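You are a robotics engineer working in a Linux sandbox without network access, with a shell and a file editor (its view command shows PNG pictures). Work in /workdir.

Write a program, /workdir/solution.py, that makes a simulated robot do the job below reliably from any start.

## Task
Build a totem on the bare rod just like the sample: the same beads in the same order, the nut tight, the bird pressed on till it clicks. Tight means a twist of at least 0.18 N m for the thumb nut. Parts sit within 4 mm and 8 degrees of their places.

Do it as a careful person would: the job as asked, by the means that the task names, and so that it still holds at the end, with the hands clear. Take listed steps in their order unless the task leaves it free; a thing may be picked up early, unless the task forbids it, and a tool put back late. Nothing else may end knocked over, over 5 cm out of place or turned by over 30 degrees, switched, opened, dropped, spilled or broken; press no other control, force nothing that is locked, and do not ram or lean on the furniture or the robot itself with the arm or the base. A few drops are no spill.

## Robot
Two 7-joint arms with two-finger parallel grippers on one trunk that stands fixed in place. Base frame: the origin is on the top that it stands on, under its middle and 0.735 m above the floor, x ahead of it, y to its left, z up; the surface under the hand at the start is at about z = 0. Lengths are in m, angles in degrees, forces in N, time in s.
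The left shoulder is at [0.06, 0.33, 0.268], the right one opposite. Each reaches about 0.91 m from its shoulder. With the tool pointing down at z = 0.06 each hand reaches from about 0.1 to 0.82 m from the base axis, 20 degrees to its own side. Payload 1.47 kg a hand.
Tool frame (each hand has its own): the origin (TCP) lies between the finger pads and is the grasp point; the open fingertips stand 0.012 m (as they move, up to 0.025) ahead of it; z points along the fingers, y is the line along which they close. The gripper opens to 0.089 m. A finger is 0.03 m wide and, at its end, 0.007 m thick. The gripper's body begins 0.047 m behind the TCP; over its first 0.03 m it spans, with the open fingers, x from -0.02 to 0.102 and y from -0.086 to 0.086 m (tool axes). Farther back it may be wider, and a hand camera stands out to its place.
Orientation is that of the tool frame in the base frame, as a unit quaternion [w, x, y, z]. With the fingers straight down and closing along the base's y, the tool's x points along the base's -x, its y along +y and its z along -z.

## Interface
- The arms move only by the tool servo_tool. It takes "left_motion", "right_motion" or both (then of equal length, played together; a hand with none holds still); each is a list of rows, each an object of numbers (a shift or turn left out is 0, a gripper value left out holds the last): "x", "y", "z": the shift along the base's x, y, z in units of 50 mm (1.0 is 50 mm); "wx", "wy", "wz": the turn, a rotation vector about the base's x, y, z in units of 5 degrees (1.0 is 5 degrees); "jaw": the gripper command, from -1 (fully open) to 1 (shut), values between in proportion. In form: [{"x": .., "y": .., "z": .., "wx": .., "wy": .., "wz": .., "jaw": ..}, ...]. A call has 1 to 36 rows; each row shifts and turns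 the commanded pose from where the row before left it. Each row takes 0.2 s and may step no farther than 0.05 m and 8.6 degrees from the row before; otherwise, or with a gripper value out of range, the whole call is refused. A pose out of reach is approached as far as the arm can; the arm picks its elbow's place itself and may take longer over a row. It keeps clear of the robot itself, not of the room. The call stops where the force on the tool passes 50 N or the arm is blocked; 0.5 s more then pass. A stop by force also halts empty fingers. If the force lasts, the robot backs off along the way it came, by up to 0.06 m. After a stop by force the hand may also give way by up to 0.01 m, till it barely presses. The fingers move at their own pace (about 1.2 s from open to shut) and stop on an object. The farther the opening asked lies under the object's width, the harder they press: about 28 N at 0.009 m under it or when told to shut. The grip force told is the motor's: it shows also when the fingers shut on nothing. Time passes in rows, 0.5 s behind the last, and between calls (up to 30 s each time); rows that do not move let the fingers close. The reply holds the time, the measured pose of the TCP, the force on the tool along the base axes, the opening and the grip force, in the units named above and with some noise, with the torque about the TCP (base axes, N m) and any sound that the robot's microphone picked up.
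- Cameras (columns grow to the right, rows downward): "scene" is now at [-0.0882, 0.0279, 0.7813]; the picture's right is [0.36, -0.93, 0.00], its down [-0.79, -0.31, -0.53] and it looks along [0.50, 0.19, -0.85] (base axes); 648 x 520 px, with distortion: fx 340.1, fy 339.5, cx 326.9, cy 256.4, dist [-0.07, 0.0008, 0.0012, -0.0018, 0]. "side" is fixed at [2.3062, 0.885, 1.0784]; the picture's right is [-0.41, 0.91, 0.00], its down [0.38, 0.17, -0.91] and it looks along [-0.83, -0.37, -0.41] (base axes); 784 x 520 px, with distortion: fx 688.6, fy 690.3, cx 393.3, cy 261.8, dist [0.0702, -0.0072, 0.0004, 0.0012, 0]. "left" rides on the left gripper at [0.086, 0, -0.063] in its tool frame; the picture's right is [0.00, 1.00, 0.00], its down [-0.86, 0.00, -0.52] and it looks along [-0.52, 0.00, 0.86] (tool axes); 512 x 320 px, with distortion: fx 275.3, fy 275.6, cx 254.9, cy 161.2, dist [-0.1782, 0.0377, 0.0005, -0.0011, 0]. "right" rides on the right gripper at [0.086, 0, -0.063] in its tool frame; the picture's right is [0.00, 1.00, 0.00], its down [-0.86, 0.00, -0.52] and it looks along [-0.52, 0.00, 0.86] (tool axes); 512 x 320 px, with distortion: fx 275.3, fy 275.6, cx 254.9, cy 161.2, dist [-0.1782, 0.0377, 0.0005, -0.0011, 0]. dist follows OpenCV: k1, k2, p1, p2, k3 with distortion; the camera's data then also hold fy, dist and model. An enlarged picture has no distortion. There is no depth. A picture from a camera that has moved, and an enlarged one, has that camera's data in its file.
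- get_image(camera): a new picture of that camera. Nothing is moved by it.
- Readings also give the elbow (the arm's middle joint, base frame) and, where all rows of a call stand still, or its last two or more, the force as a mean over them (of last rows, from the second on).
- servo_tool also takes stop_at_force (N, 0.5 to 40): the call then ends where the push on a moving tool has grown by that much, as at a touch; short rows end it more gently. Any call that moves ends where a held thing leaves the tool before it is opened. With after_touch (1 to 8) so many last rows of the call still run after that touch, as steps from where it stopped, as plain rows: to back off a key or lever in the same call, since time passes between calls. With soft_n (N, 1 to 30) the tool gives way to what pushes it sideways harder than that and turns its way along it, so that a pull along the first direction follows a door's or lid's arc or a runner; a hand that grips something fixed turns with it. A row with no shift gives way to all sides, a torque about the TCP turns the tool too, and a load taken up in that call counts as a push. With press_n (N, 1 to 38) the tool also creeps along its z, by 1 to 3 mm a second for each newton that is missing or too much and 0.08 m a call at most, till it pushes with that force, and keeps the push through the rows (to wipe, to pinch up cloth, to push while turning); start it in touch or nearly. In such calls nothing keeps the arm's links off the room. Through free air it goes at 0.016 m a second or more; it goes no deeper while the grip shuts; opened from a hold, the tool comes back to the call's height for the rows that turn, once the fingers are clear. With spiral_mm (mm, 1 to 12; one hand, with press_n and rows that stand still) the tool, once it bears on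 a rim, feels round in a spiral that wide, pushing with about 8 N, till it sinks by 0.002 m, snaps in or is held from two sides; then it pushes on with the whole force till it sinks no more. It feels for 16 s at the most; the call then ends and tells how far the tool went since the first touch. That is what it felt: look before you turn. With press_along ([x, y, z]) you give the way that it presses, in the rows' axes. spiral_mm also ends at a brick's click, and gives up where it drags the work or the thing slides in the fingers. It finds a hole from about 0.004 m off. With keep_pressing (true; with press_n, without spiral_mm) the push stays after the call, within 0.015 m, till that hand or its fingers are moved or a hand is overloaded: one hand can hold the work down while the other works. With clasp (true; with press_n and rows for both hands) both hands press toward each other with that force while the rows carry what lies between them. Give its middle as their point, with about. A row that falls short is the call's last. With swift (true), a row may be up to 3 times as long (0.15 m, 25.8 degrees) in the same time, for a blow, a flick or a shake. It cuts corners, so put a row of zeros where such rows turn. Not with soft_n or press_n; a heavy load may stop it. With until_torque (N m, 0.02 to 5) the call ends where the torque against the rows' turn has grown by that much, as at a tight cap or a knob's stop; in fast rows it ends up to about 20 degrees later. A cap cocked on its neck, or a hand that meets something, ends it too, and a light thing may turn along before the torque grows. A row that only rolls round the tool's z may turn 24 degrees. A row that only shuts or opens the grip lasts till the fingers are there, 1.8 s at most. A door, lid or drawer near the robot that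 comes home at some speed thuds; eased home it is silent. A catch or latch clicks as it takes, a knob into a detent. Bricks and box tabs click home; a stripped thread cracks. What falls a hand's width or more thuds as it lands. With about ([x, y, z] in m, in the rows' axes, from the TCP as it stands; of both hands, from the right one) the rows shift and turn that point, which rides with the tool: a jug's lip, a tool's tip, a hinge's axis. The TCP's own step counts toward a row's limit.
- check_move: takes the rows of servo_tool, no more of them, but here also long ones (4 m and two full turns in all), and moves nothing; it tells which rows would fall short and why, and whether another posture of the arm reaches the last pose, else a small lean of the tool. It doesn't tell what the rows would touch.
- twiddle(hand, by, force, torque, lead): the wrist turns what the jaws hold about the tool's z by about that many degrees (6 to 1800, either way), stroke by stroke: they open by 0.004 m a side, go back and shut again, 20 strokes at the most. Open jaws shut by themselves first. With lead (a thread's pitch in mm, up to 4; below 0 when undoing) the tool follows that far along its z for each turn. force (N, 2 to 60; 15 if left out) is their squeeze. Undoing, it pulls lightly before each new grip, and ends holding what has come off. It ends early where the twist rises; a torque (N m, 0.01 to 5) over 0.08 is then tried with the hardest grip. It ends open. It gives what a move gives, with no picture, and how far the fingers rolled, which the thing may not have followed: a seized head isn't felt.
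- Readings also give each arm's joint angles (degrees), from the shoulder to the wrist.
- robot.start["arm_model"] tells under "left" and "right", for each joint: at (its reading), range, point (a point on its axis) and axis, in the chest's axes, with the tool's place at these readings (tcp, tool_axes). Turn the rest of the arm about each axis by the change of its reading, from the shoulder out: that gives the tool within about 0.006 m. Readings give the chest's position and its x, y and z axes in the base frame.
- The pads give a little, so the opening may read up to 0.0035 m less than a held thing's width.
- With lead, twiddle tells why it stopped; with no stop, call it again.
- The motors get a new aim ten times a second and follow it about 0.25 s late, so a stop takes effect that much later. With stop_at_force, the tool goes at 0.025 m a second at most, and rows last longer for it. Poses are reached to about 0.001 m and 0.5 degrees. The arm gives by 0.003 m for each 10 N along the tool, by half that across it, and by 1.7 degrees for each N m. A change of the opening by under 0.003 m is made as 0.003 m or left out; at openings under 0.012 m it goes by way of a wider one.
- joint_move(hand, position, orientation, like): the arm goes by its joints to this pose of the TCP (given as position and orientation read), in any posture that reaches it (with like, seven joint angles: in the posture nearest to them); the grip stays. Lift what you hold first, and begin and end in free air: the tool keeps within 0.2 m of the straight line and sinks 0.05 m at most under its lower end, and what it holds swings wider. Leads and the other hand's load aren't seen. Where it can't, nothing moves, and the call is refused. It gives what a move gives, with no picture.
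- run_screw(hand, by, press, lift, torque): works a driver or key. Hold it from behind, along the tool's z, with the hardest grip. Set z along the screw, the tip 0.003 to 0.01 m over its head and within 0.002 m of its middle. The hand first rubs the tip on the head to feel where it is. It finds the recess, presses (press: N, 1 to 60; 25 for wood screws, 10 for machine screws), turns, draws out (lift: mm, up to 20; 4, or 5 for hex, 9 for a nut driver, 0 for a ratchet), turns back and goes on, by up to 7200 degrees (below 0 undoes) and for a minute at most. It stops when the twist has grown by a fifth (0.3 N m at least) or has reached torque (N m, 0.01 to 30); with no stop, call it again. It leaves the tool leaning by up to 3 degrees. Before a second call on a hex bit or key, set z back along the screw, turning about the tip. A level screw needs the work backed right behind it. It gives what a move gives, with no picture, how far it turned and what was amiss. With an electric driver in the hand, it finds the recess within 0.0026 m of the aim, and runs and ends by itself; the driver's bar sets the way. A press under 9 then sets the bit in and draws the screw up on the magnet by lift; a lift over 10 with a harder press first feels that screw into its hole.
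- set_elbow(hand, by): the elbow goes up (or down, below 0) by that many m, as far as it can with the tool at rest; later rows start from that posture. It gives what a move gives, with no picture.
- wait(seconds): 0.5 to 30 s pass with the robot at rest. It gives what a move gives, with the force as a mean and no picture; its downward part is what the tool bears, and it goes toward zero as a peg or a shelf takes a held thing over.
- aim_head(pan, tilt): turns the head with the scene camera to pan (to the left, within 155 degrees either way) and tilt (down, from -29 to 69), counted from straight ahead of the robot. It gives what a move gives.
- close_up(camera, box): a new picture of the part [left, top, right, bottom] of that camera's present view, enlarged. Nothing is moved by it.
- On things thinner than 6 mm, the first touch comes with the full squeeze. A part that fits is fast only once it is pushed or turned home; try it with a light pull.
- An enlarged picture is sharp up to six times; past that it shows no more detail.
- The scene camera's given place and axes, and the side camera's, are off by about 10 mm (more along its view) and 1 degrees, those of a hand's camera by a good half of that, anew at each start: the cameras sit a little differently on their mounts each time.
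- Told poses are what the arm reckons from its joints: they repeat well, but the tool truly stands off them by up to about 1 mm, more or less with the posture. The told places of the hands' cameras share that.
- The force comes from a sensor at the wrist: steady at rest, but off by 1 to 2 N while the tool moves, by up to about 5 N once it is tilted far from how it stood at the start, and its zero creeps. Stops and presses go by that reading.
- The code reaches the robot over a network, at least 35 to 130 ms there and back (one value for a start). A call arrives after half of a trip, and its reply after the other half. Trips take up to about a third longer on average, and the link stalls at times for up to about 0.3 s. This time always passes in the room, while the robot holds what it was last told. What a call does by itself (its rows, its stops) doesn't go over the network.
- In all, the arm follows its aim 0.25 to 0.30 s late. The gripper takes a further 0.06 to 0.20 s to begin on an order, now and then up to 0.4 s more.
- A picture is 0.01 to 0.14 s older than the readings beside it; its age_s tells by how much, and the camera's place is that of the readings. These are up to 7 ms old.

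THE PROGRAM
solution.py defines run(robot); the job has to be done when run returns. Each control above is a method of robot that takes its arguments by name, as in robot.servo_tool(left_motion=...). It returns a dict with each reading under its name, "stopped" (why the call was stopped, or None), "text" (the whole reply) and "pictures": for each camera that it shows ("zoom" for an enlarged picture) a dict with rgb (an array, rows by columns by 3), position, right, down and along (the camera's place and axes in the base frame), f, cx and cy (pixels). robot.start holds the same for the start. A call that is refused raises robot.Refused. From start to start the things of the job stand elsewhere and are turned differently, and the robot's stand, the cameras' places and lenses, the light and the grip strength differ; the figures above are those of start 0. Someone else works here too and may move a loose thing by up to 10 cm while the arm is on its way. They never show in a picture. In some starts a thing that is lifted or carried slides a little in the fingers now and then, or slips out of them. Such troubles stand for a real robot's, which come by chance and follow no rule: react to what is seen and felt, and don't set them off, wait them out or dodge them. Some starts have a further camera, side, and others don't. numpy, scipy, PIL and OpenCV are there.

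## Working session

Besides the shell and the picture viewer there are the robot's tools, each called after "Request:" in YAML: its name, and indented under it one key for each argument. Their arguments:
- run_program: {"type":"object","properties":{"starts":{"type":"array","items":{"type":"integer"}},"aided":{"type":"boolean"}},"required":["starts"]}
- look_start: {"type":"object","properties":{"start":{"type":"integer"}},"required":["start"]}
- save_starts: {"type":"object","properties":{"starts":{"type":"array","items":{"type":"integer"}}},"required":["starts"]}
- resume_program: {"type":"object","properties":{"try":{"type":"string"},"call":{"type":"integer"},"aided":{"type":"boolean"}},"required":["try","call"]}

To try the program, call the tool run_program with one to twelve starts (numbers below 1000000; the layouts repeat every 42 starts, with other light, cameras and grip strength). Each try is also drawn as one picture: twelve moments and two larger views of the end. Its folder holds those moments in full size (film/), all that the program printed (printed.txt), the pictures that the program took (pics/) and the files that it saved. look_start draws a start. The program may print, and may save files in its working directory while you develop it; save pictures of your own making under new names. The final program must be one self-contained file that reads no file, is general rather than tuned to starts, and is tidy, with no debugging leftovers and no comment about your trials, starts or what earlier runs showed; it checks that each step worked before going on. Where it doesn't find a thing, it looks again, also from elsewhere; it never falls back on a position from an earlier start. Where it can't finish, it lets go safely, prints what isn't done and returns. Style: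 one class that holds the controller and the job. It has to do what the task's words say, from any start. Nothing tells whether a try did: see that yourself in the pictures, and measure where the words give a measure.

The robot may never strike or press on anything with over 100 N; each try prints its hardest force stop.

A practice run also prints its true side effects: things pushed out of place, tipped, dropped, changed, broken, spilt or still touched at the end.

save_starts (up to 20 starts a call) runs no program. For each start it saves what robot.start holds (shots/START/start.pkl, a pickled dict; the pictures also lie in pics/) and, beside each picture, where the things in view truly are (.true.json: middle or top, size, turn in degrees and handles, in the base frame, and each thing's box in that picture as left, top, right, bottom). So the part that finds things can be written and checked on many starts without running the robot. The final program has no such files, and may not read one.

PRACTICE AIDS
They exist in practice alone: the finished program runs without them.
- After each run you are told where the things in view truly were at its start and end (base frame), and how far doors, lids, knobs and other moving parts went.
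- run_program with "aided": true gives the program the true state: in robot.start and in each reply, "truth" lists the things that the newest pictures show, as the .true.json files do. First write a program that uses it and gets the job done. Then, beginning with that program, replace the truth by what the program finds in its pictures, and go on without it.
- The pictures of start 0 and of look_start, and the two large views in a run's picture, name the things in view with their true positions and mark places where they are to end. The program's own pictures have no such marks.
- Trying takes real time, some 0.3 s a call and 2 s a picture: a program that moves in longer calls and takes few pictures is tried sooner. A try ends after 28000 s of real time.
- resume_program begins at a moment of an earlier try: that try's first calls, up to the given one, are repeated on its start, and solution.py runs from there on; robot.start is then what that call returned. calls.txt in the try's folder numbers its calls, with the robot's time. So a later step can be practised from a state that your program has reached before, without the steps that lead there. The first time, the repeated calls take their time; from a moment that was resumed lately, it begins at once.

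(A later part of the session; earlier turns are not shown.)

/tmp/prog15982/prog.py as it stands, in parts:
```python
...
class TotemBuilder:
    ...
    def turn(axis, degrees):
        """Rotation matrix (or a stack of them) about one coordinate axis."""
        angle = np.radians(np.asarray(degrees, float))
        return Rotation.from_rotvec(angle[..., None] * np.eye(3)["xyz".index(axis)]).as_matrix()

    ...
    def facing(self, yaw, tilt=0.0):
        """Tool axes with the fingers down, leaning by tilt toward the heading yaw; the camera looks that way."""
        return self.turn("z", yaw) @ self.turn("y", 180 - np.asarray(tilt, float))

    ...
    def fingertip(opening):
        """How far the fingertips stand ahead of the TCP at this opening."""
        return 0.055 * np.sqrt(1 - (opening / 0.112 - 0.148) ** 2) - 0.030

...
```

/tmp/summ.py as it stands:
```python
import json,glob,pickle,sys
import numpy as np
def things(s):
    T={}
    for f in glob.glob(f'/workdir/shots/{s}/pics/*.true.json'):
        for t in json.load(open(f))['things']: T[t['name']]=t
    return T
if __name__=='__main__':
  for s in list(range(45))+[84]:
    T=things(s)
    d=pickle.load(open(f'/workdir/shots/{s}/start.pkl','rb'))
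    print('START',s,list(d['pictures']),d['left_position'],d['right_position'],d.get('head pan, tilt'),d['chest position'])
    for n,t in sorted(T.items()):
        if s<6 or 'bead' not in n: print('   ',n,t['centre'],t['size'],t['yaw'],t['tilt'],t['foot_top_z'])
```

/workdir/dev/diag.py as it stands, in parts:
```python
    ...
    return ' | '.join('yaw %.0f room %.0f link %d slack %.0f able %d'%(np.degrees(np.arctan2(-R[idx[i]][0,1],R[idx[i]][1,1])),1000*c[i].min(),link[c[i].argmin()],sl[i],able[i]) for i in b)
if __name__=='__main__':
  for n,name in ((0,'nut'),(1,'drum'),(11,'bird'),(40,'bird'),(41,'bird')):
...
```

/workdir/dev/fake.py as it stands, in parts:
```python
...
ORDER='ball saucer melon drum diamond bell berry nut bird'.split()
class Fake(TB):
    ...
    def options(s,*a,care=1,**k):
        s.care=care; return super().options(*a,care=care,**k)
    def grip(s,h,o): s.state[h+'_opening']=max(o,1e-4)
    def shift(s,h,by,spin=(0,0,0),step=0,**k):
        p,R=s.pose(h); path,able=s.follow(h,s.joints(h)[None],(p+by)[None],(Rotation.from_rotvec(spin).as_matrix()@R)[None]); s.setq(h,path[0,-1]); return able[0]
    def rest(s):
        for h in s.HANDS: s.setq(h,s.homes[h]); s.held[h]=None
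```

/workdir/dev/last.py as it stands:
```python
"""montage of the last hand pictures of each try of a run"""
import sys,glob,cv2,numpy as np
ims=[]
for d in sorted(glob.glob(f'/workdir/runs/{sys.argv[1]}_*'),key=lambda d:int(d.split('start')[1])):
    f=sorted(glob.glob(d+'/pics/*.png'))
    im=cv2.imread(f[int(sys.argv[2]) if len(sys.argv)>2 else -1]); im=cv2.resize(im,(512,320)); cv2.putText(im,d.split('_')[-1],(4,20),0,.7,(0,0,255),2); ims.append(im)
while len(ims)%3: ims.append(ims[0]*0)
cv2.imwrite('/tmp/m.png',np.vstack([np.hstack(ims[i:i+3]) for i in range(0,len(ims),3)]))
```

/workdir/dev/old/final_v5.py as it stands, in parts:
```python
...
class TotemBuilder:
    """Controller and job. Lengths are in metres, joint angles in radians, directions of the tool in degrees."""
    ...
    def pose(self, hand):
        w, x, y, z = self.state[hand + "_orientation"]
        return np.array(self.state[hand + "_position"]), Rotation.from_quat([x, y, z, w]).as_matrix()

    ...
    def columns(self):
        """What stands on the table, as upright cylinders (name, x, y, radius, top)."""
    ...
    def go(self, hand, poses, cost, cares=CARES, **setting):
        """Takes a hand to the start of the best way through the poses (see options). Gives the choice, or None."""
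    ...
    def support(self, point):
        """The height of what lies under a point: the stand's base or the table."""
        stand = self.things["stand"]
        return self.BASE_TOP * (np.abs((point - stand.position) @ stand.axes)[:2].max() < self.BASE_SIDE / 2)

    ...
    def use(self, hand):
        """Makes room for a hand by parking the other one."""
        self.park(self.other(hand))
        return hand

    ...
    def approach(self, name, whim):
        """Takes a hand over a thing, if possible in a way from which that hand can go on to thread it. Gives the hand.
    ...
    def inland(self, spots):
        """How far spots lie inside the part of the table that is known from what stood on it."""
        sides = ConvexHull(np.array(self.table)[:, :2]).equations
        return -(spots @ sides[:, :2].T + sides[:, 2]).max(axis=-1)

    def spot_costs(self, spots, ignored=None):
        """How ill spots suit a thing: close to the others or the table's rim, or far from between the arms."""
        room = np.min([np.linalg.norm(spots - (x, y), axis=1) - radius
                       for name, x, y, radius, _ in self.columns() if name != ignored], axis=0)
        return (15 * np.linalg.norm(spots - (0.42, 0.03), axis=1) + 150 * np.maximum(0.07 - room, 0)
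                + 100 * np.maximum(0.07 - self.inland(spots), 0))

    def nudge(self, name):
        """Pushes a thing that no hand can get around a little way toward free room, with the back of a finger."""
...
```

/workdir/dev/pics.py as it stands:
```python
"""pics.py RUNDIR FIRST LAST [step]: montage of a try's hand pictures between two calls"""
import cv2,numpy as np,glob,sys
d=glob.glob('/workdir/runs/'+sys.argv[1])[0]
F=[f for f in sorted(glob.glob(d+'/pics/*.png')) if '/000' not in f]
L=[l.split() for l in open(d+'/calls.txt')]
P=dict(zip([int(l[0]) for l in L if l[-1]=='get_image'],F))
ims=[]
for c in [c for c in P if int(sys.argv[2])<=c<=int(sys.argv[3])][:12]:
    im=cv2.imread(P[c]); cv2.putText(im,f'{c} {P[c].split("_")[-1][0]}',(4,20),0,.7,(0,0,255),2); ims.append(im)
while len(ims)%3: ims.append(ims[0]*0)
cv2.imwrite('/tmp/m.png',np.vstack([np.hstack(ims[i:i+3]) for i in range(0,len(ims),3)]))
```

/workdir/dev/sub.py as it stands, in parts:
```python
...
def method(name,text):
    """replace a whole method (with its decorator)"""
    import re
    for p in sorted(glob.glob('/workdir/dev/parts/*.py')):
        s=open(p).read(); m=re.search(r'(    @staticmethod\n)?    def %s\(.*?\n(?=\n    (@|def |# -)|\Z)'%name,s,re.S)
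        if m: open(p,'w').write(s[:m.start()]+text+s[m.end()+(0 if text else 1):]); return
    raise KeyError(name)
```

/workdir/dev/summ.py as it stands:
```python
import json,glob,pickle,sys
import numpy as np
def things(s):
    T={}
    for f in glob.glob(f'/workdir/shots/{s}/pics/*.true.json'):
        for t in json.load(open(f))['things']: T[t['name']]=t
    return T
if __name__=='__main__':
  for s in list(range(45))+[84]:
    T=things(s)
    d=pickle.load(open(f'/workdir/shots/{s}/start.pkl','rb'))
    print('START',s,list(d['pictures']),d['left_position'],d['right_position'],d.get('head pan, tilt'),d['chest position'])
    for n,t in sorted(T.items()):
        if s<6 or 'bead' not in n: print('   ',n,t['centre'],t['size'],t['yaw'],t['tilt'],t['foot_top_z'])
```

```bash
cd /workdir/dev; tail -150 ../runs/074_start168/calls.txt | cut -c1-110 | awk '{printf "%s | ", $0} NR%3==0{print ""}'; ls ../runs/074_start168 ../runs/074_start168/film; cat parts/10_head.py; cat parts/15_kinds.py
```

```text
242 337.6 s servo_tool | 243 338.4 s servo_tool | 244 341.9 s servo_tool | 
245 342.8 s servo_tool | 246 343.5 s servo_tool | 247 344.4 s servo_tool | 
248 347.5 s servo_tool | 249 348.7 s servo_tool | 250 349.9 s servo_tool | 
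251 350.0 s get_image | 252 351.7 s servo_tool | 253 353.3 s joint_move | 
254 354.5 s joint_move | 255 355.6 s joint_move | 256 355.7 s get_image | 
257 356.7 s servo_tool | 258 359.3 s servo_tool | 259 359.4 s get_image | 
260 360.9 s servo_tool | 261 362.2 s servo_tool | 262 362.3 s get_image | 
263 363.6 s servo_tool | 264 363.8 s get_image | 265 365.6 s joint_move | 
266 367.6 s joint_move | 267 367.7 s get_image | 268 369.6 s servo_tool | 
269 369.6 s get_image | 270 370.8 s servo_tool | 271 371.6 s servo_tool | 
272 375.4 s servo_tool | 273 376.2 s servo_tool | 274 377.0 s servo_tool | 
275 377.8 s servo_tool | 276 380.2 s servo_tool | 277 381.4 s servo_tool | 
278 382.6 s servo_tool | 279 382.6 s get_image | 280 384.1 s servo_tool | 
281 387.5 s joint_move | 282 388.8 s joint_move | 283 390.1 s joint_move | 
284 390.2 s get_image | 285 391.3 s servo_tool | 286 393.9 s servo_tool | 
287 394.0 s get_image | 288 395.5 s servo_tool | 289 396.8 s servo_tool | 
290 396.9 s get_image | 291 398.6 s servo_tool | 292 401.2 s wait | 
293 402.5 s joint_move | 294 403.7 s joint_move | 295 403.8 s get_image | 
296 404.8 s joint_move | 297 404.8 s get_image | 298 406.8 s servo_tool | 
299 408.6 s joint_move | 300 411.1 s joint_move | 301 413.9 s servo_tool | 
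302 416.0 s joint_move | 303 417.9 s joint_move | 304 418.0 s get_image | 
305 421.0 s joint_move | 306 421.1 s get_image | 307 423.4 s servo_tool | 
308 424.8 s joint_move | 309 426.9 s joint_move | 310 427.7 s servo_tool | 
311 429.9 s joint_move | 312 431.2 s joint_move | 313 431.3 s get_image | 
314 434.7 s joint_move | 315 434.8 s get_image | 316 436.4 s servo_tool | 
317 437.8 s joint_move | 318 439.9 s joint_move | 319 440.7 s servo_tool | 
320 442.1 s joint_move | 321 443.4 s joint_move | 322 443.5 s get_image | 
323 446.1 s joint_move | 324 446.2 s get_image | 325 447.6 s servo_tool | 
326 449.0 s joint_move | 327 450.4 s joint_move | 328 451.2 s servo_tool | 
329 452.6 s joint_move | 330 454.5 s joint_move | 331 454.6 s get_image | 
332 457.2 s joint_move | 333 457.3 s get_image | 334 458.9 s servo_tool | 
335 461.0 s joint_move | 336 462.6 s joint_move | 337 463.4 s servo_tool | 
338 465.5 s joint_move | 339 466.7 s joint_move | 340 466.8 s get_image | 
341 469.4 s joint_move | 342 469.5 s get_image | 343 471.1 s servo_tool | 
344 473.2 s joint_move | 345 474.8 s joint_move | 346 475.6 s servo_tool | 
347 477.9 s joint_move | 348 479.1 s joint_move | 349 479.1 s get_image | 
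350 481.9 s joint_move | 351 481.9 s get_image | 352 483.5 s servo_tool | 
353 485.6 s joint_move | 354 487.2 s joint_move | 355 488.0 s servo_tool | 
356 490.1 s joint_move | 357 491.3 s joint_move | 358 491.4 s get_image | 
359 494.0 s joint_move | 360 494.0 s get_image | 361 496.3 s servo_tool | 
362 497.7 s joint_move | 363 499.1 s joint_move | 364 499.9 s servo_tool | 
365 501.2 s joint_move | 366 502.4 s joint_move | 367 502.5 s get_image | 
368 505.1 s joint_move | 369 505.2 s get_image | 370 506.5 s servo_tool | 
371 507.9 s joint_move | 372 509.3 s joint_move | 373 510.1 s servo_tool | 
374 511.6 s joint_move | 375 512.8 s joint_move | 376 512.8 s get_image | 
377 515.4 s joint_move | 378 515.5 s get_image | 379 517.1 s servo_tool | 
380 518.5 s joint_move | 381 520.0 s joint_move | 382 520.8 s servo_tool | 
383 522.3 s joint_move | 384 523.5 s joint_move | 385 523.6 s get_image | 
386 526.2 s joint_move | 387 526.3 s get_image | 388 527.9 s servo_tool | 
389 529.2 s joint_move | 390 530.8 s joint_move | 391 531.6 s servo_tool | 
../runs/074_start168:
calls.txt
film
film.png
pics
printed.txt
solution.py

../runs/074_start168/film:
00_0s.png
01_26s.png
02_50s.png
03_75s.png
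04_101s.png
05_133s.png
06_180s.png
07_228s.png
08_284s.png
09_352s.png
10_436s.png
11_532s.png
"""Builds a bead totem like the sample: reads it, threads the beads, screws the nut tight and clicks the bird on."""
from itertools import product
from types import SimpleNamespace as Record

import cv2
import numpy as np
from scipy.spatial import ConvexHull
from scipy.spatial.transform import Rotation


class TotemBuilder:
    """Controller and job. Lengths are in metres, joint angles in radians, directions of the tool in degrees."""

    HANDS = ("left", "right")
    UP = np.array([0.0, 0.0, 1.0])
    FULL_OPENING = 0.0888
    JOINT_EFFORT = np.array([1, 1, 1, 1, 0.7, 0.7, 0.3])
    CAMERA_PLACE, CAMERA_PITCH = np.array([0.086, 0.0, -0.063]), 31.2

    # The right arm's links with all joints at zero, from its shoulder: link, both ends, radius. The left is mirrored.
    LINKS = (
        (0, (0, 0, -0.22), (0, 0, 0), 0.056), (0, (0, 0, 0), (0, 0.03, 0), 0.054),
        (1, (0, 0.074, 0), (0, 0.074, 0.125), 0.052), (1, (0, 0.07, 0.125), (0, 0, 0.13), 0.054),
        (1, (0, 0, 0.07), (0, 0, 0.21), 0.05),
        (2, (0, 0, 0.21), (0.0525, 0, 0.293), 0.054), (2, (0.0525, -0.04, 0.293), (0.0525, 0.005, 0.293), 0.054),
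        (3, (0.0525, -0.078, 0.293), (-0.025, -0.07, 0.365), 0.052),
        (3, (-0.025, -0.06, 0.365), (-0.025, 0, 0.375), 0.05), (3, (-0.025, 0, 0.375), (-0.025, 0, 0.5), 0.047),
        (4, (-0.025, 0, 0.5), (-0.025, -0.05, 0.58), 0.04), (4, (-0.025, -0.05, 0.58), (-0.025, -0.05, 0.636), 0.042),
        (5, (-0.025, -0.02, 0.636), (-0.025, 0.02, 0.636), 0.045),
        (5, (-0.025, 0.02, 0.636), (-0.101, 0, 0.636), 0.046), (5, (-0.101, 0, 0.625), (-0.101, 0, 0.71), 0.044),
    )
    # Balls (x, y, z, radius) in the tool frame that cover the gripper's body and its camera.
    PALM = (
        (0, 0.03, -0.075, 0.03), (0, -0.03, -0.075, 0.03), (0, 0, -0.075, 0.03), (0, 0.02, -0.11, 0.036),
        (0, -0.02, -0.11, 0.036), (0, 0, -0.15, 0.046), (-0.042, 0, -0.1, 0.027), (0.088, 0, -0.078, 0.022),
        (0.058, 0, -0.108, 0.014),
    )
    # The room that each link keeps, times a care factor: the lower one is used only where nothing else reaches.
    CARES = (1, 0.5)
    MARGINS = np.array([0.006, 0.006, 0.012, 0.012, 0.012, 0.012, 0.008, 0.003])
    # The head's mast: foot, top and radius.
    MAST = (((0, 0, 0), (0.02, 0, 0.1), 0.06), ((0.04, 0, 0.1), (-0.09, 0.02, 0.62), 0.04),
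            ((-0.09, 0.02, 0.62), (-0.09, 0.02, 0.8), 0.06))

    BASE_SIDE, BASE_TOP, ROD_RADIUS, ROD_TOP, TOTEM_TOP = 0.128, 0.045, 0.0037, 0.288, 0.328
    NUT_TRAVEL, BIRD_FOOT = 0.007, 0.278
    STROKE = 100
    # Headings to look from: the handiest of all first, then each third of the circle.
    SIDES = (range(0, 360, 20), range(0, 120, 20), range(120, 240, 20), range(240, 360, 20))

    # Turned things: colours (brass may glare) and outline as (radius, height) in mm from the foot up.
    TURNED = {
        "ball": ("teal", ((12.3, 0), (16.6, 3), (19.7, 7), (22.1, 11.5), (23.3, 16), (23.7, 20))),
        "saucer": ("yellow", ((13, 0), (19.5, 1.6), (25.5, 4), (27.7, 7.5), (27.8, 9))),
        "melon": ("red", ((14.1, 0), (19.5, 4), (21.9, 10), (22.6, 18))),
        "drum": ("grey", ((16.8, 0), (19.2, 0.8), (20.2, 3), (20.3, 15))),
        "diamond": ("blue", ((13.3, 0), (23.2, 10), (25.3, 13), (25.4, 15))),
        "berry": ("orange", ((11.8, 0), (14.2, 3), (16.8, 7.5), (17.7, 13.5))),
        "barrel": ("blue", ((12.9, 0), (17.4, 12), (18.2, 23))),
        "bell": ("green", ((23.3, 0), (25, 1.5), (25.4, 7), (24.1, 16), (21.6, 24), (17.3, 31), (12.5, 34))),
        "cone": ("yellow", ((20, 0), (23.4, 2), (23.8, 6), (11.4, 31))),
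        "nut": ("yellow grey", ((8.5, 0), (14.9, 6), (14.9, 13), (14, 14))),
    }
    # From above, the nut's flanks merge with its shadow, so it looks slimmer.
    SLIM_NUT = ((10, 0), (14.2, 10), (14.2, 14))
    # The tilts at which a thing can come to rest after a fall.
    TUMBLED = {
        "ball": (45, 67, 90), "melon": (72, 90), "drum": (90,), "diamond": (42,), "berry": (50, 70, 90),
        "barrel": (90,), "bell": (105, 128, 180), "cone": (117, 180), "nut": (50, 90, 180), "bird": (0, 60, 168),
    }
    FASTENERS = ("nut", "bird")
    ONE_WAY_UP = ("bell", "cone", "nut", "bird")
    # Each colour is a stretch in the plane of log(red / green) and log(blue / green).
    COLOURS = {
        "wood": ((0.18, -0.3), (0.33, -0.55)), "grey": ((0, 0), (0.06, -0.12)), "teal": ((-0.25, -0.1), (-1.3, -0.1)),
        "green": ((-0.25, -0.4), (-0.8, -0.75)), "blue": ((-0.1, 0.25), (-0.7, 0.8)),
        "pink": ((0.3, 0.12), (0.7, 0.25)), "red": ((0.6, -0.12), (1.4, -0.35)),
        "orange": ((0.52, -0.62), (0.8, -1.3)), "yellow": ((0.12, -0.65), (0.35, -1.7)),
    }
    WOOD, GREY = 0, 1
    WOOD_TINT = np.exp([0.215, 0, -0.36])
    SURE_MATCH, GOOD_MATCH, FAIR_MATCH = 0.55, 0.4, 0.3
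    # How far a fit may move a thing: along x, y, z and about x, y, z.
    RESTING = np.array([0.02, 0.02, 0.0001, 0.001, 0.001, 0.3])
    LEANING = np.array([0.02, 0.02, 0.001, 0.15, 0.15, 0.3])
    THREADED = np.array([0.002, 0.002, 0.003, 0.02, 0.02, 0.3])
    UPRIGHT_ROD = np.array([0.004, 0.004, 0.003, 0.015, 0.015, 0.001])
    MOUNTED = np.array([0.001, 0.001, 0.002, 0.0017, 0.0017, 0.0017])
    SLIDING = np.array([0.0003, 0.0003, 0.01, 0.001, 0.001, 0.001])
    TWISTING = np.array([0.0003, 0.0003, 0.01, 0.05, 0.05, 0.05])
```

```bash
cd /workdir/dev; python pics.py 074_start168 250 391; python last.py 074 >/dev/null; cp /tmp/m.png /tmp/last074.png; python pics.py 074_start168 270 391
```

```text
(no output)
```

View /tmp/m.png

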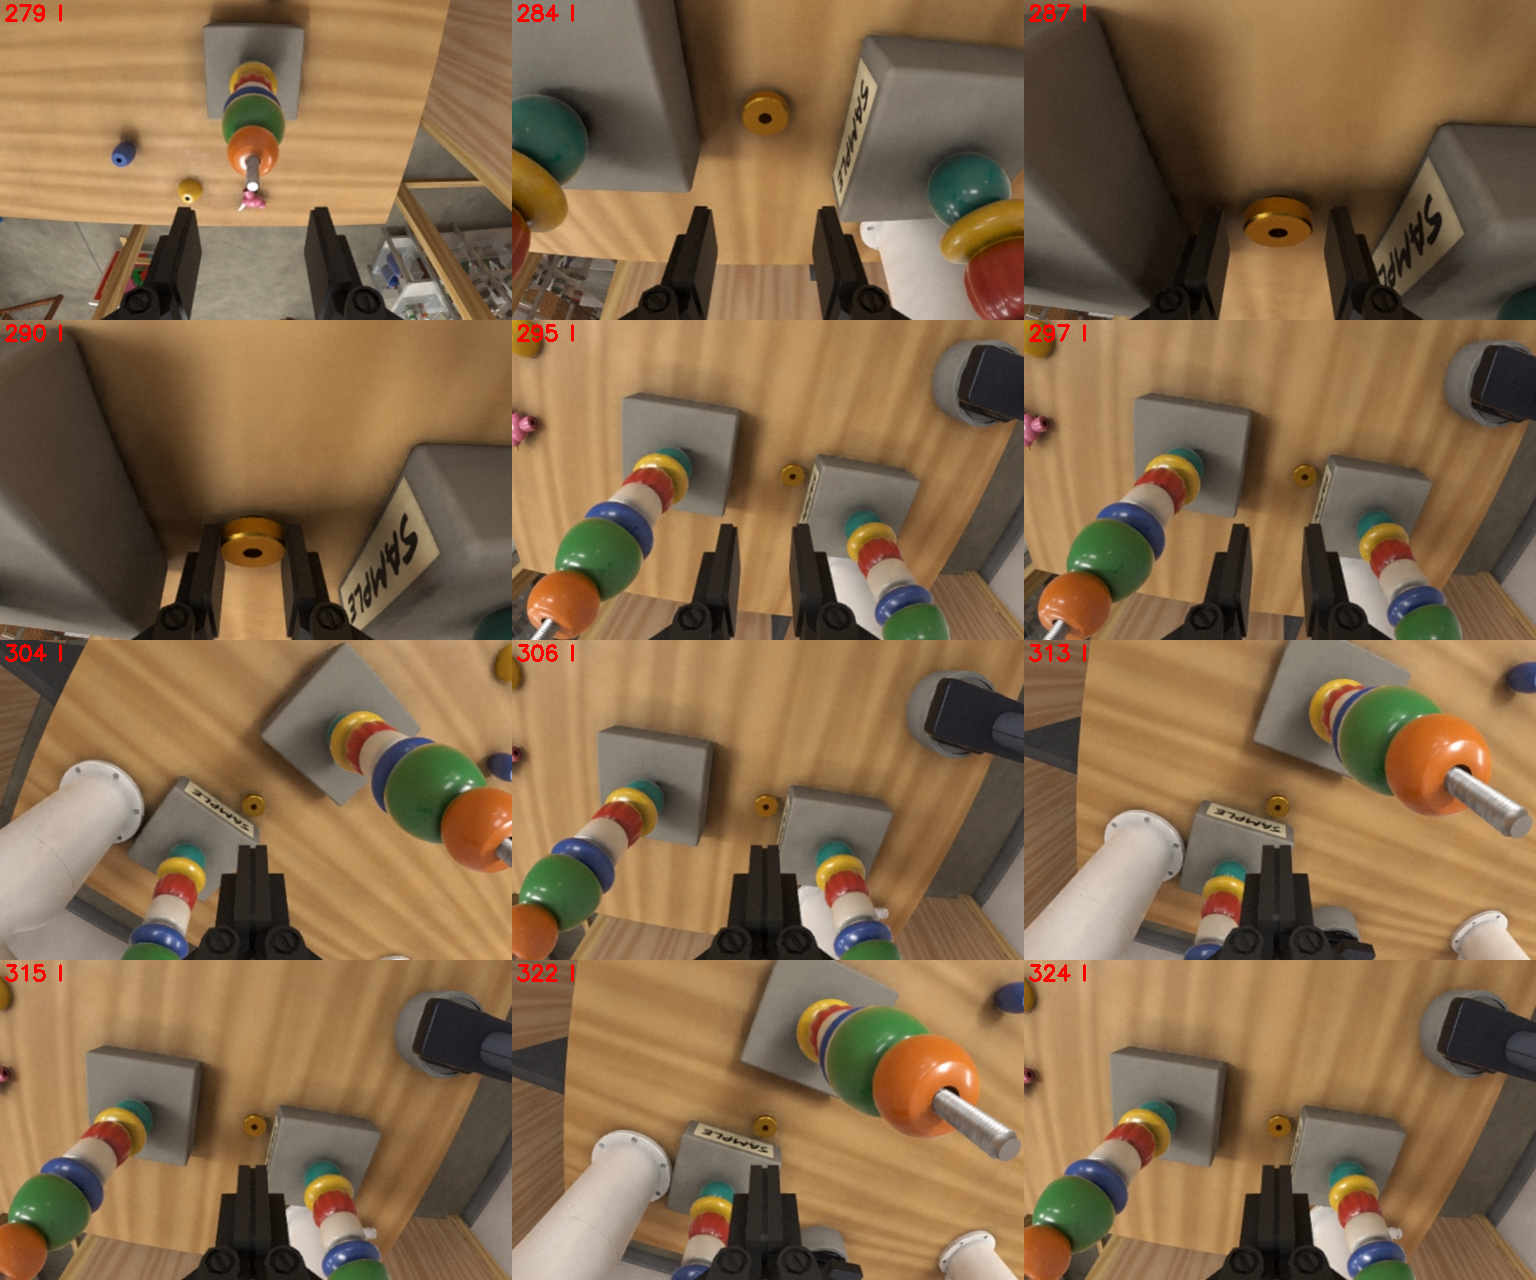

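View /tmp/last074.png

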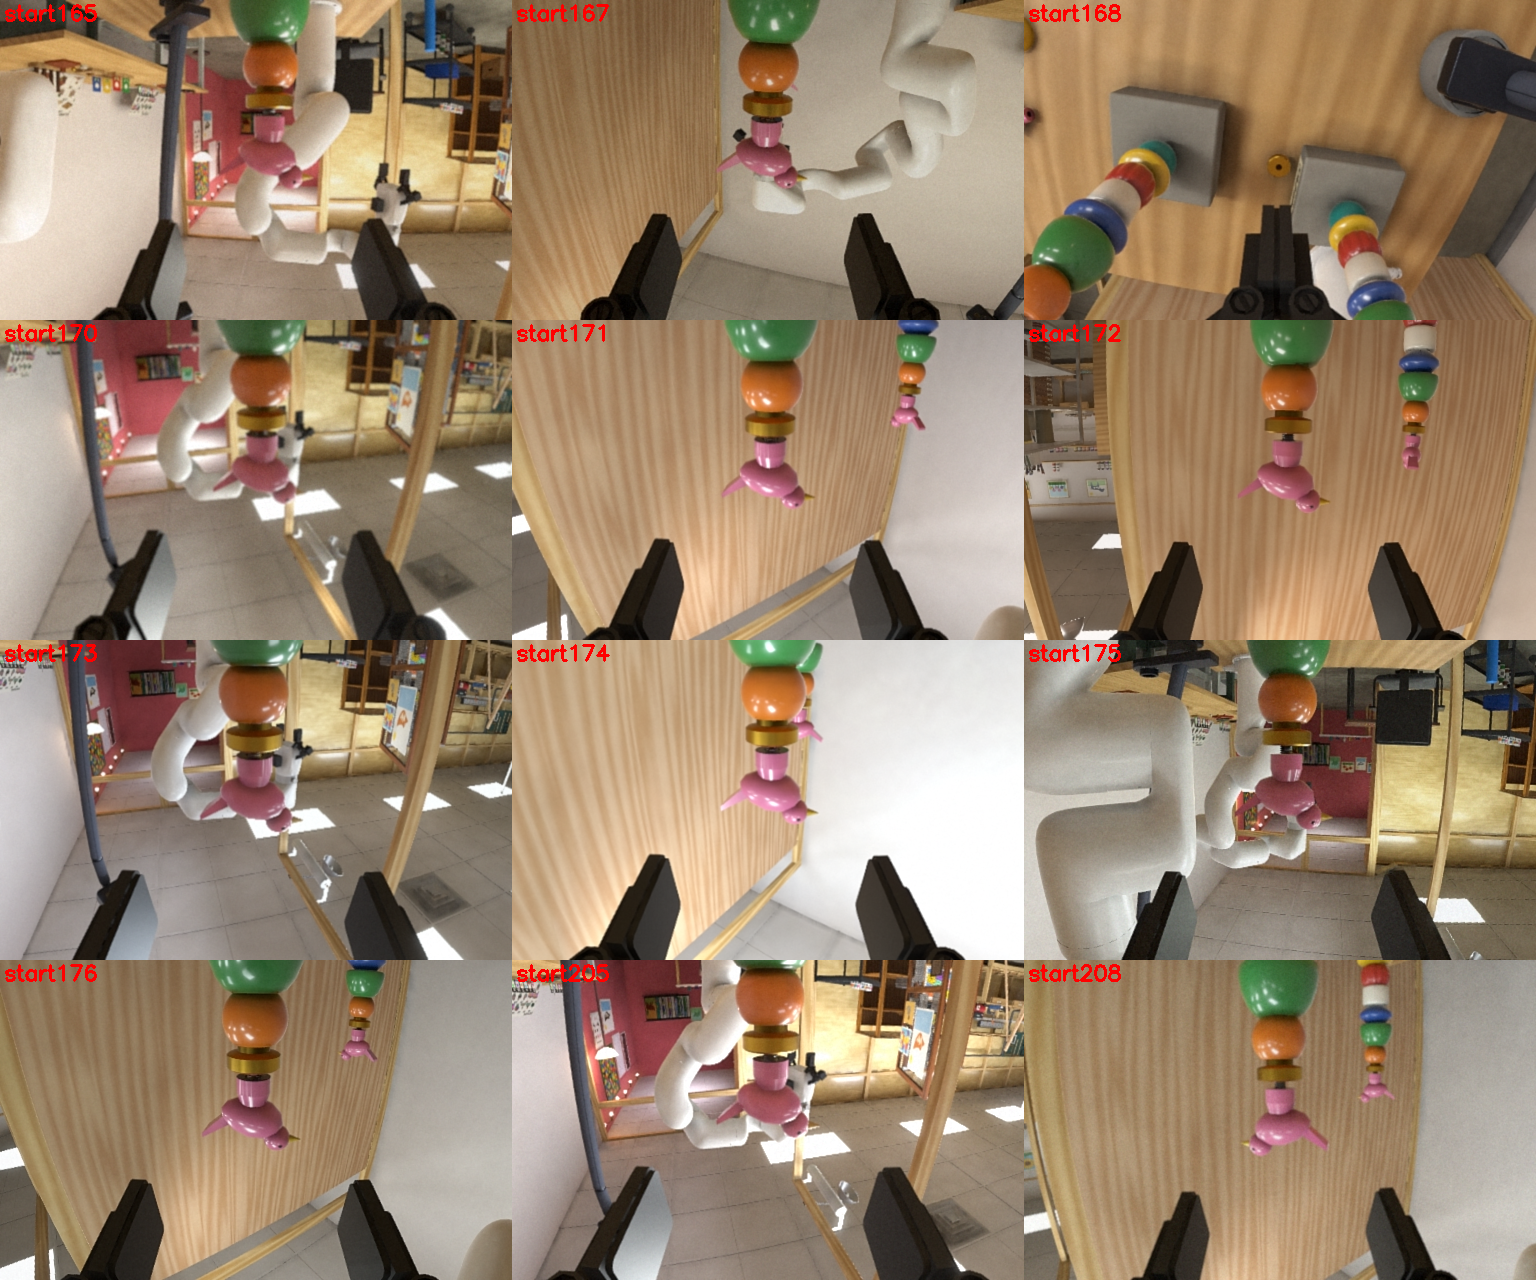

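```bash
cd /workdir/dev; cat near.py | head -60; cat data.py | head -30; cat sub.py; cat parts/20_link.py
```

```text
from data import *
import re
out=[]
D=[d for d in sorted(glob.glob('/workdir/runs/0[3-6]*')) if os.path.exists(d+'/log.txt') and int(os.path.basename(d)[:3])>=37]
for d in D[int(sys.argv[1])::2]:
    for m in re.finditer(r'\[(\d+) \d+\] approach (\w+)',open(d+'/log.txt').read()):
        c,n=int(m.group(1))+4,m.group(2)
        if not os.path.exists(f'{d}/v{c}.pkl'): continue
        s,v=load(d,c)
        if n not in s.things or n not in s.truth or s.pose(v.hand)[0][2]>.09: continue
        k=s.things[n]; t=s.truth[n]; row=dict(run=os.path.basename(d),c=c,n=n,tilt=t['tilt'],moved=np.linalg.norm((k.position-t['centre'])[:2])*1e3)
        for tag,sp in (('w',(14,8,4,2.5,2)),('n',(4,2.5,2))):
            f=s.best_fit([s.thing(n,k.position,k.axes@s.turn('x',fl),k.leeway) for fl in ((0,180) if n=='nut' else (0,))],[v],spans=sp)
            row[tag]=(f.score,np.linalg.norm(f.position-k.position)*1e3,np.degrees(np.arccos(f.axes[2,2].clip(-1,1))))
        out.append(row)
pickle.dump(out,open(f'/tmp/near{sys.argv[1]}.pkl','wb'))
import sys,glob,pickle,os,subprocess,time,numpy as np,cv2
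from types import SimpleNamespace as Record
np.set_printoptions(precision=4,suppress=True,linewidth=190)
src=''.join(open(f).read() for f in sorted(glob.glob('/workdir/dev/parts/[0-8]*.py')))
_d='/tmp/prog%d'%os.getpid(); os.makedirs(_d,exist_ok=True); open(_d+'/prog.py','w').write(src); sys.path.insert(0,_d)
import prog; TB=prog.TotemBuilder
SHORT={'totem':'stand','thumb':'nut'}
def rundir(run): return sorted(glob.glob(f'/workdir/runs/{run}'))[-1] if not run.startswith('/') else run
def revive(d):
    s=TB.__new__(TB); s.__dict__.update(d); s.kinds=s.catalogue()
    for t in [*s.things.values(),*filter(None,s.held.values())]: t.kind=s.kinds[t.kind.name]
    return s
def load(run,call):
    pic,d,h=pickle.load(open(f'{rundir(run)}/v{call}.pkl','rb')); s=revive(d); v=s.develop(h,pic); v.call=call; return s,v
def ckpt(run,name): return revive(pickle.load(open(glob.glob(f'{rundir(run)}/{name}*.ckpt')[0],'rb')))
def calls(run): return sorted(int(os.path.basename(f)[1:-4]) for f in glob.glob(f'{rundir(run)}/v*.pkl'))
def draw(s,v,things,span=2,k=3,box=None):
    im=cv2.resize(v.rgb.clip(0,255).astype(np.uint8),None,fx=k,fy=k,interpolation=cv2.INTER_CUBIC)
    for t in things:
        e=s.edges(v,t,span)
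        if e is None: continue
        uv=s.project(v,e.points)
        for a,n,o,w in zip(uv,e.normals,e.offset,e.weight):
            cv2.circle(im,tuple(((a+.5)*k*4).astype(int).tolist()),4,(255,255,255),-1,cv2.LINE_AA,2)
            cv2.circle(im,tuple(((a+n*o+.5)*k*4).astype(int).tolist()),4,(255,0,0) if w>.5 else (0,0,255),-1,cv2.LINE_AA,2)
    if box is not None: im=im[max(box[1],0)*k:box[3]*k,max(box[0],0)*k:box[2]*k]
    return im
def crop(s,v,t,r=90,k=3,span=2,at=None):
    u=s.project(v,t.position if at is None else at).astype(int).clip(r,np.array(v.label.shape[::-1])-r)
    im=draw(s,v,[t],span,k,(u[0]-r,u[1]-r,u[0]+r,u[1]+r)).copy(); cv2.putText(im,str(v.call),(3,16),0,.6,(255,0,0),2); return im
import glob
def sub(a,b,n=1):
    hits=[p for p in sorted(glob.glob('/workdir/dev/parts/*.py')) if a in open(p).read()]
    assert len(hits)==1,(hits,a); s=open(hits[0]).read(); assert n==0 or s.count(a)==1,('many',a); open(hits[0],'w').write(s.replace(a,b))
def method(name,text):
    """replace a whole method (with its decorator)"""
    import re
    for p in sorted(glob.glob('/workdir/dev/parts/*.py')):
        s=open(p).read(); m=re.search(r'(    @staticmethod\n)?    def %s\(.*?\n(?=\n    (@|def |# -)|\Z)'%name,s,re.S)
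        if m: open(p,'w').write(s[:m.start()]+text+s[m.end()+(0 if text else 1):]); return
    raise KeyError(name)

    def __init__(self, robot):
        self.robot = robot
        self.state = robot.start
        self.arms = {hand: self.load_arm(hand) for hand in self.HANDS}
        self.dice = np.random.default_rng(0)
        self.kinds = self.catalogue()
        self.mounts = {hand: np.zeros(6) for hand in self.HANDS}
        self.balance = {}
        self.things = {}
        self.held = dict.fromkeys(self.HANDS)
        self.table = [arm.point[0] for arm in self.arms.values()]
        self.astray = None
        self.maybe_on_rod = None
        self.taken_at = None
        self.threaded = []
        self.topmost = None
        self.snapped = False

    # ------------------------------------------------------------------ readings and moves

    @staticmethod
    def require(condition, trouble):
        if not condition:
            raise RuntimeError(trouble)

    def pose(self, hand):
        w, x, y, z = self.state[hand + "_orientation"]
        return np.array(self.state[hand + "_position"]), Rotation.from_quat([x, y, z, w]).as_matrix()

    def joints(self, hand):
        return np.radians(self.state[hand + "_joint angles"])

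    def opening(self, hand):
        return self.state[hand + "_opening"]

    def force(self, hand):
        return np.array(self.state[hand + "_wrist_force"])

    def torque(self, hand):
        return np.array(self.state[hand + "_ft_torque"])

    def holds(self, hand):
        return self.opening(hand) > 0.015 and self.state[hand + "_grasp_force"] > 6

    def command(self, control, **arguments):
        """Runs one of the robot's controls, keeps its readings and listens for the bird's click."""
        self.state = getattr(self.robot, control)(**arguments)
        self.snapped |= any(line.startswith("heard") and "snap" in line for line in self.state["text"].splitlines())
        return self.state

    def servo(self, hand, rows, **options):
        return self.command("servo_tool", **{hand + "_motion": rows}, **options)

    def shift(self, hand, by, spin=(0, 0, 0), step=0.03, **options):
        """Moves the tool straight by a shift and a rotation vector. False if the move was stopped."""
        by, spin = np.asarray(by, float), np.degrees(spin)
        count = int(max(np.linalg.norm(by) / step, np.linalg.norm(spin) / 8)) + 1
        row = dict(zip(("x", "y", "z", "wx", "wy", "wz"), map(float, np.r_[by / 0.05, spin / 5] / count)))
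        return not any(self.servo(hand, [row] * min(36, count - done), **options)["stopped"]
                       for done in range(0, count, 36))

    def move(self, hand, p, R=None, **options):
        """Moves the tool straight to a pose. False if the move was stopped or fell short."""
        at, axes = self.pose(hand)
        went = self.shift(hand, p - at, self.spin(axes, axes if R is None else R), **options)
        return went and np.linalg.norm(p - self.pose(hand)[0]) < 0.004

    def grip(self, hand, opening):
        self.servo(hand, [{"jaw": float(np.clip(1 - 2 * opening / self.FULL_OPENING, -1, 1))}])

    def travel(self, hand, start, goal):
        """Goes between two postures in legs short enough that the joints move evenly. False if the robot refuses."""
        wrist = 0.8 if min(start[5], goal[5]) > 0.35 else 0.25
        legs = int((np.abs(goal - start) / [0.6, 0.6, 0.6, 0.6, 0.8, wrist, 2.0]).max()) + 1
        q = np.linspace(start, goal, legs + 1)
        for last, posture, p, R in zip(q, q[1:], *self.forward(hand, q[1:])[:2]):
            try:
                reply = self.command("joint_move", hand=hand, position=p.tolist(), like=np.degrees(posture).tolist(),
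                                     orientation=np.roll(Rotation.from_matrix(R).as_quat(), 1).tolist())
                self.require(not reply["stopped"], reply["stopped"])
            except self.robot.Refused:
                half = (last + posture) / 2
                if np.abs(posture - last).max() < 0.15 or not (self.travel(hand, last, half)
                                                               and self.travel(hand, half, posture)):
                    return False
        return True
```

```bash
cd /workdir/dev; cat > t8.py <<'E'
from fake import *
import time
s=Fake(0)
for k in ORDER[:7]: del s.things[k]; s.threaded.append(k)
s.things['nut']=s.thing('nut',np.array([.197,.166,.007]),np.eye(3))
print({k:t.position.round(3) for k,t in s.things.items()})
thing=s.things['nut']
for roll in (0,20,-20,35,-35,50,-50):
  for tilt in (0,20,-20,40,-40):
    yaws=np.arange(0,360,15)
    R=s.turn('z',yaws)@s.turn('x',roll)@s.facing(0,tilt)
    res=[]
    for sign in (1,-1):
        way=s.turn('z',yaws)[:,:,1]*sign
        h=s.fingertip(0)*abs(R[0,2,2])+.015*abs(R[0,2,0])+.007*abs(R[0,2,1])+.005
        tip=np.r_[thing.position[:2],h]-thing.kind.reach*way
        start,end=tip-.016*way-R[:,:,2]*[1,1,0]*s.fingertip(0),tip+.02*way-R[:,:,2]*[1,1,0]*s.fingertip(0)
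        for hand in s.HANDS:
            s.grip(hand,0)
            for care in (1,.5):
                o={int(i) for i,q in s.options(hand,[(start+.08*s.UP,R),(start,R),(end,R)],2.*np.arange(24),care=care,work='nut')}
                if o: res.append((hand[0],care,[int(np.degrees(np.arctan2(way[i,1],way[i,0]))) for i in o])); break
    print(roll,tilt,res,flush=True)
E
time python t8.py
```

```text
{'stand': array([0.339, 0.158, 0.   ]), 'nut': array([0.197, 0.166, 0.007]), 'bird': array([0.576, 0.155, 0.013]), 'barrel': array([ 0.47 , -0.06 ,  0.023]), 'cone': array([0.56 , 0.04 , 0.016]), 'sample': array([0.105, 0.196, 0.   ])}
0 0 []
0 20 [('l', 0.5, [-165]), ('r', 0.5, [-165])]
0 -20 [('r', 0.5, [-165])]
0 40 [('l', 0.5, [-165]), ('r', 0.5, [-165]), ('r', 0.5, [165])]
0 -40 [('l', 0.5, [-165]), ('r', 0.5, [-165])]
20 0 [('l', 0.5, [105]), ('r', 0.5, [105])]
20 20 []
20 -20 [('l', 0.5, [-165]), ('r', 1, [90])]
20 40 []
20 -40 [('l', 0.5, [-165])]
-20 0 []
-20 20 [('l', 0.5, [-165]), ('r', 0.5, [-165, -149])]
-20 -20 []
-20 40 [('l', 0.5, [-165])]
-20 -40 []
35 0 [('l', 0.5, [105]), ('r', 0.5, [105])]
35 20 []
35 -20 [('l', 1, [90]), ('r', 1, [90]), ('l', 0.5, [-90]), ('r', 0.5, [-90])]
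35 40 []
35 -40 []
-35 0 []
-35 20 []
-35 -20 [('l', 0.5, [-105])]
-35 40 []
-35 -40 []
50 0 [('l', 0.5, [105, -105]), ('r', 0.5, [105])]
50 20 []
50 -20 [('l', 0.5, [90]), ('r', 0.5, [90]), ('l', 0.5, [-90]), ('r', 0.5, [-90])]
50 40 []
50 -40 []
-50 0 [('l', 0.5, [105, -120, -105]), ('r', 0.5, [105])]
-50 20 []
-50 -20 [('l', 0.5, [90]), ('l', 0.5, [-90])]
-50 40 []
-50 -40 []
real	0m8.710s
user	0m4.918s
sys	0m0.137s
```

```bash
cd /workdir/dev; cat > /tmp/ed.py <<'E'
import sys; sys.path.insert(0,'/workdir/dev')
from sub import *
method('nudge','''    def nudge(self, name):
        """Pushes a thing that no hand can get around a little way toward free room, with the back of a finger."""
        thing, leans = self.things[name], (0, -20, 20, -35, 35, -50, 50)
        yaws = np.arange(0, 360, 15)
        ahead = [self.spot_costs((thing.position + by * self.turn("z", yaws)[:, :, 1])[:, :2], name)
                 for by in (0, 0.02, 0.04, 0.06)]
        better = np.flatnonzero(ahead[1] < ahead[0] + 1)
        index, roll, tilt, side = map(np.ravel, np.meshgrid(better, leans, leans[:3], (0, 180)))
        heading = self.turn("z", yaws[index])
        R, way = heading @ self.turn("x", roll) @ self.facing(side, tilt), heading[:, :, 1]
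        height = self.support(thing.position) + np.abs(R[:, 2, :2]) @ (0.015, 0.007) + 0.004
        tips = thing.position * [1, 1, 0] + np.outer(height, self.UP) - thing.kind.reach * way
        overhang = thing.kind.height * np.tan(np.radians(-roll.clip(None, 0)))[:, None]
        start, end = (tips + by * way - self.fingertip(0) * R[:, :, 2] for by in (-0.016 - overhang, 0.02 - overhang))
        cost = sum(ahead)[index] + (np.abs(roll) + np.abs(tilt)) / 15
        for hand in self.HANDS:
            self.grip(self.use(hand), 0)
            choice = self.go(hand, [(start + 0.08 * self.UP, R), (start, R), (end, R)], cost, work=name)
            if choice is not None:
                if self.move(hand, start[choice], stop_at_force=4):
                    self.move(hand, end[choice], step=0.002, stop_at_force=4)
                self.shift(hand, 0.08 * self.UP)
                return
''')
E
python /tmp/ed.py
cat > t9.py <<'E'
from fake import *
import time,importlib.util
sp=importlib.util.spec_from_file_location('old','/workdir/dev/old/final_v5.py'); old=importlib.util.module_from_spec(sp); sp.loader.exec_module(old)
class F(Fake):
    pushed=None
    def move(s,h,p,R=None,step=None,**k):
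        at=s.pose(h)[0]
        if step==.002: d=p-at; s.pushed=(d/np.linalg.norm(d),s.pose(h)[1],h)
        return s.shift(h,p-at)
class O(F): nudge=old.TotemBuilder.nudge
def trial(C,n,name,xy):
    s=C(n)
    for k in ORDER[:ORDER.index(name)]: del s.things[k]; s.threaded.append(k)
    t=s.things[name]; pos=np.r_[xy,t.position[2]]; log=[]
    for a in range(10):
        s.things[name]=s.thing(name,pos.copy(),t.axes); s.pushed=None; s.rest()
        try: s.approach(name,2*(a>1)); return a,log
        except RuntimeError:
            if s.pushed is None: return 'stuck',log
            w,R,h=s.pushed; pos=pos+.025*w; log.append((h[0],int(np.degrees(np.arctan2(w[1],w[0]))),int(np.degrees(np.arcsin(R[:,2]@w))),int(np.degrees(np.arccos(-R[2,2])))))
            room=min(np.hypot(pos[0]-x,pos[1]-y)-r for k,x,y,r,_ in s.columns() if k!=name)
            if room<t.kind.width/2-.008: return 'jam',log
    return 'long',log
if __name__=='__main__':
    if sys.argv[1]=='0': print(trial(O,0,'nut',(.197,.166)),trial(F,0,'nut',(.197,.166)),flush=True)
    g=np.random.default_rng(int(sys.argv[1])); t0=time.time()
    while time.time()-t0<float(sys.argv[2]):
        n=int(g.integers(42)); name=ORDER[g.integers(9)] if g.random()<.7 else 'nut'; s=Fake(n)
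        T=s.things[g.choice(['stand','sample'])]; t=s.things[name]
        off=s.turn('z',90*g.integers(4))@[.064+t.kind.reach+g.uniform(0,.015),g.uniform(-.06,.06),0]; p=T.position+T.axes@off
        if s.inland(p[None,:2])[0]<-.02 or min(np.hypot(p[0]-x,p[1]-y)-r for k,x,y,r,_ in s.columns() if k!=name)<t.kind.reach-.006: continue
        if min(np.hypot(p[0]-.06,abs(p[1])-.33)-.03,np.hypot(*p[:2]))<.1: continue
        t1=time.time(); new=trial(F,n,name,p[:2]); t1=time.time()-t1
        print(n,name,p[:2].round(3),'old',0 if new[0]==0 else trial(O,n,name,p[:2])[0],'new',new,round(t1),flush=True)
E
export OMP_NUM_THREADS=1 OPENBLAS_NUM_THREADS=1; (python t9.py 0 100 > /tmp/a0.txt 2>&1 &  python t9.py 1 100 > /tmp/a1.txt 2>&1; wait); cat /tmp/a0.txt /tmp/a1.txt | grep -v "old 0 new (0"; cat /tmp/a?.txt | wc -l
```

```text
('stuck', []) ('stuck', [('l', 89, 32, 39), ('l', 104, 34, 35), ('l', -105, 32, 39)])
/workdir/dev/t9.py:20: RuntimeWarning: invalid value encountered in arccos
  w,R,h=s.pushed; pos=pos+.025*w; log.append((h[0],int(np.degrees(np.arctan2(w[1],w[0]))),int(np.degrees(np.arcsin(R[:,2]@w))),int(np.degrees(np.arccos(-R[2,2])))))
Traceback (most recent call last):
  File "/workdir/dev/t9.py", line 17, in trial
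    try: s.approach(name,2*(a>1)); return a,log
         ~~~~~~~~~~^^^^^^^^^^^^^^
  File "/tmp/prog16514/prog.py", line 1087, in approach
    raise self.lost(name, "no hand could get around it")
RuntimeError: no hand could get around it

During handling of the above exception, another exception occurred:

Traceback (most recent call last):
  File "/workdir/dev/t9.py", line 34, in <module>
    print(n,name,p[:2].round(3),'old',0 if new[0]==0 else trial(O,n,name,p[:2])[0],'new',new,round(t1),flush=True)
                                                          ~~~~~^^^^^^^^^^^^^^^^
  File "/workdir/dev/t9.py", line 20, in trial
    w,R,h=s.pushed; pos=pos+.025*w; log.append((h[0],int(np.degrees(np.arctan2(w[1],w[0]))),int(np.degrees(np.arcsin(R[:,2]@w))),int(np.degrees(np.arccos(-R[2,2])))))
                                                                                                                                 ~~~^^^^^^^^^^^^^^^^^^^^^^^^^^^^^^^^
ValueError: cannot convert float NaN to integer
17 nut [0.224 0.121] old stuck new ('stuck', []) 1
11 nut [0.403 0.233] old stuck new ('stuck', [('l', -134, 0, 19)]) 2
30 nut [0.412 0.206] old stuck new ('stuck', []) 2
9 bell [0.547 0.076] old jam new (1, [('l', -149, 0, 19)]) 3
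8 nut [0.438 0.356] old stuck new ('stuck', [('l', -150, -46, 52)]) 4
/workdir/dev/t9.py:20: RuntimeWarning: invalid value encountered in arccos
  w,R,h=s.pushed; pos=pos+.025*w; log.append((h[0],int(np.degrees(np.arctan2(w[1],w[0]))),int(np.degrees(np.arcsin(R[:,2]@w))),int(np.degrees(np.arccos(-R[2,2])))))
Traceback (most recent call last):
  File "/workdir/dev/t9.py", line 17, in trial
    try: s.approach(name,2*(a>1)); return a,log
         ~~~~~~~~~~^^^^^^^^^^^^^^
  File "/tmp/prog16515/prog.py", line 1087, in approach
    raise self.lost(name, "no hand could get around it")
RuntimeError: no hand could get around it

During handling of the above exception, another exception occurred:

Traceback (most recent call last):
  File "/workdir/dev/t9.py", line 34, in <module>
    print(n,name,p[:2].round(3),'old',0 if new[0]==0 else trial(O,n,name,p[:2])[0],'new',new,round(t1),flush=True)
                                                          ~~~~~^^^^^^^^^^^^^^^^
  File "/workdir/dev/t9.py", line 20, in trial
    w,R,h=s.pushed; pos=pos+.025*w; log.append((h[0],int(np.degrees(np.arctan2(w[1],w[0]))),int(np.degrees(np.arcsin(R[:,2]@w))),int(np.degrees(np.arccos(-R[2,2])))))
                                                                                                                                 ~~~^^^^^^^^^^^^^^^^^^^^^^^^^^^^^^^^
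ValueError: cannot convert float NaN to integer
50
```

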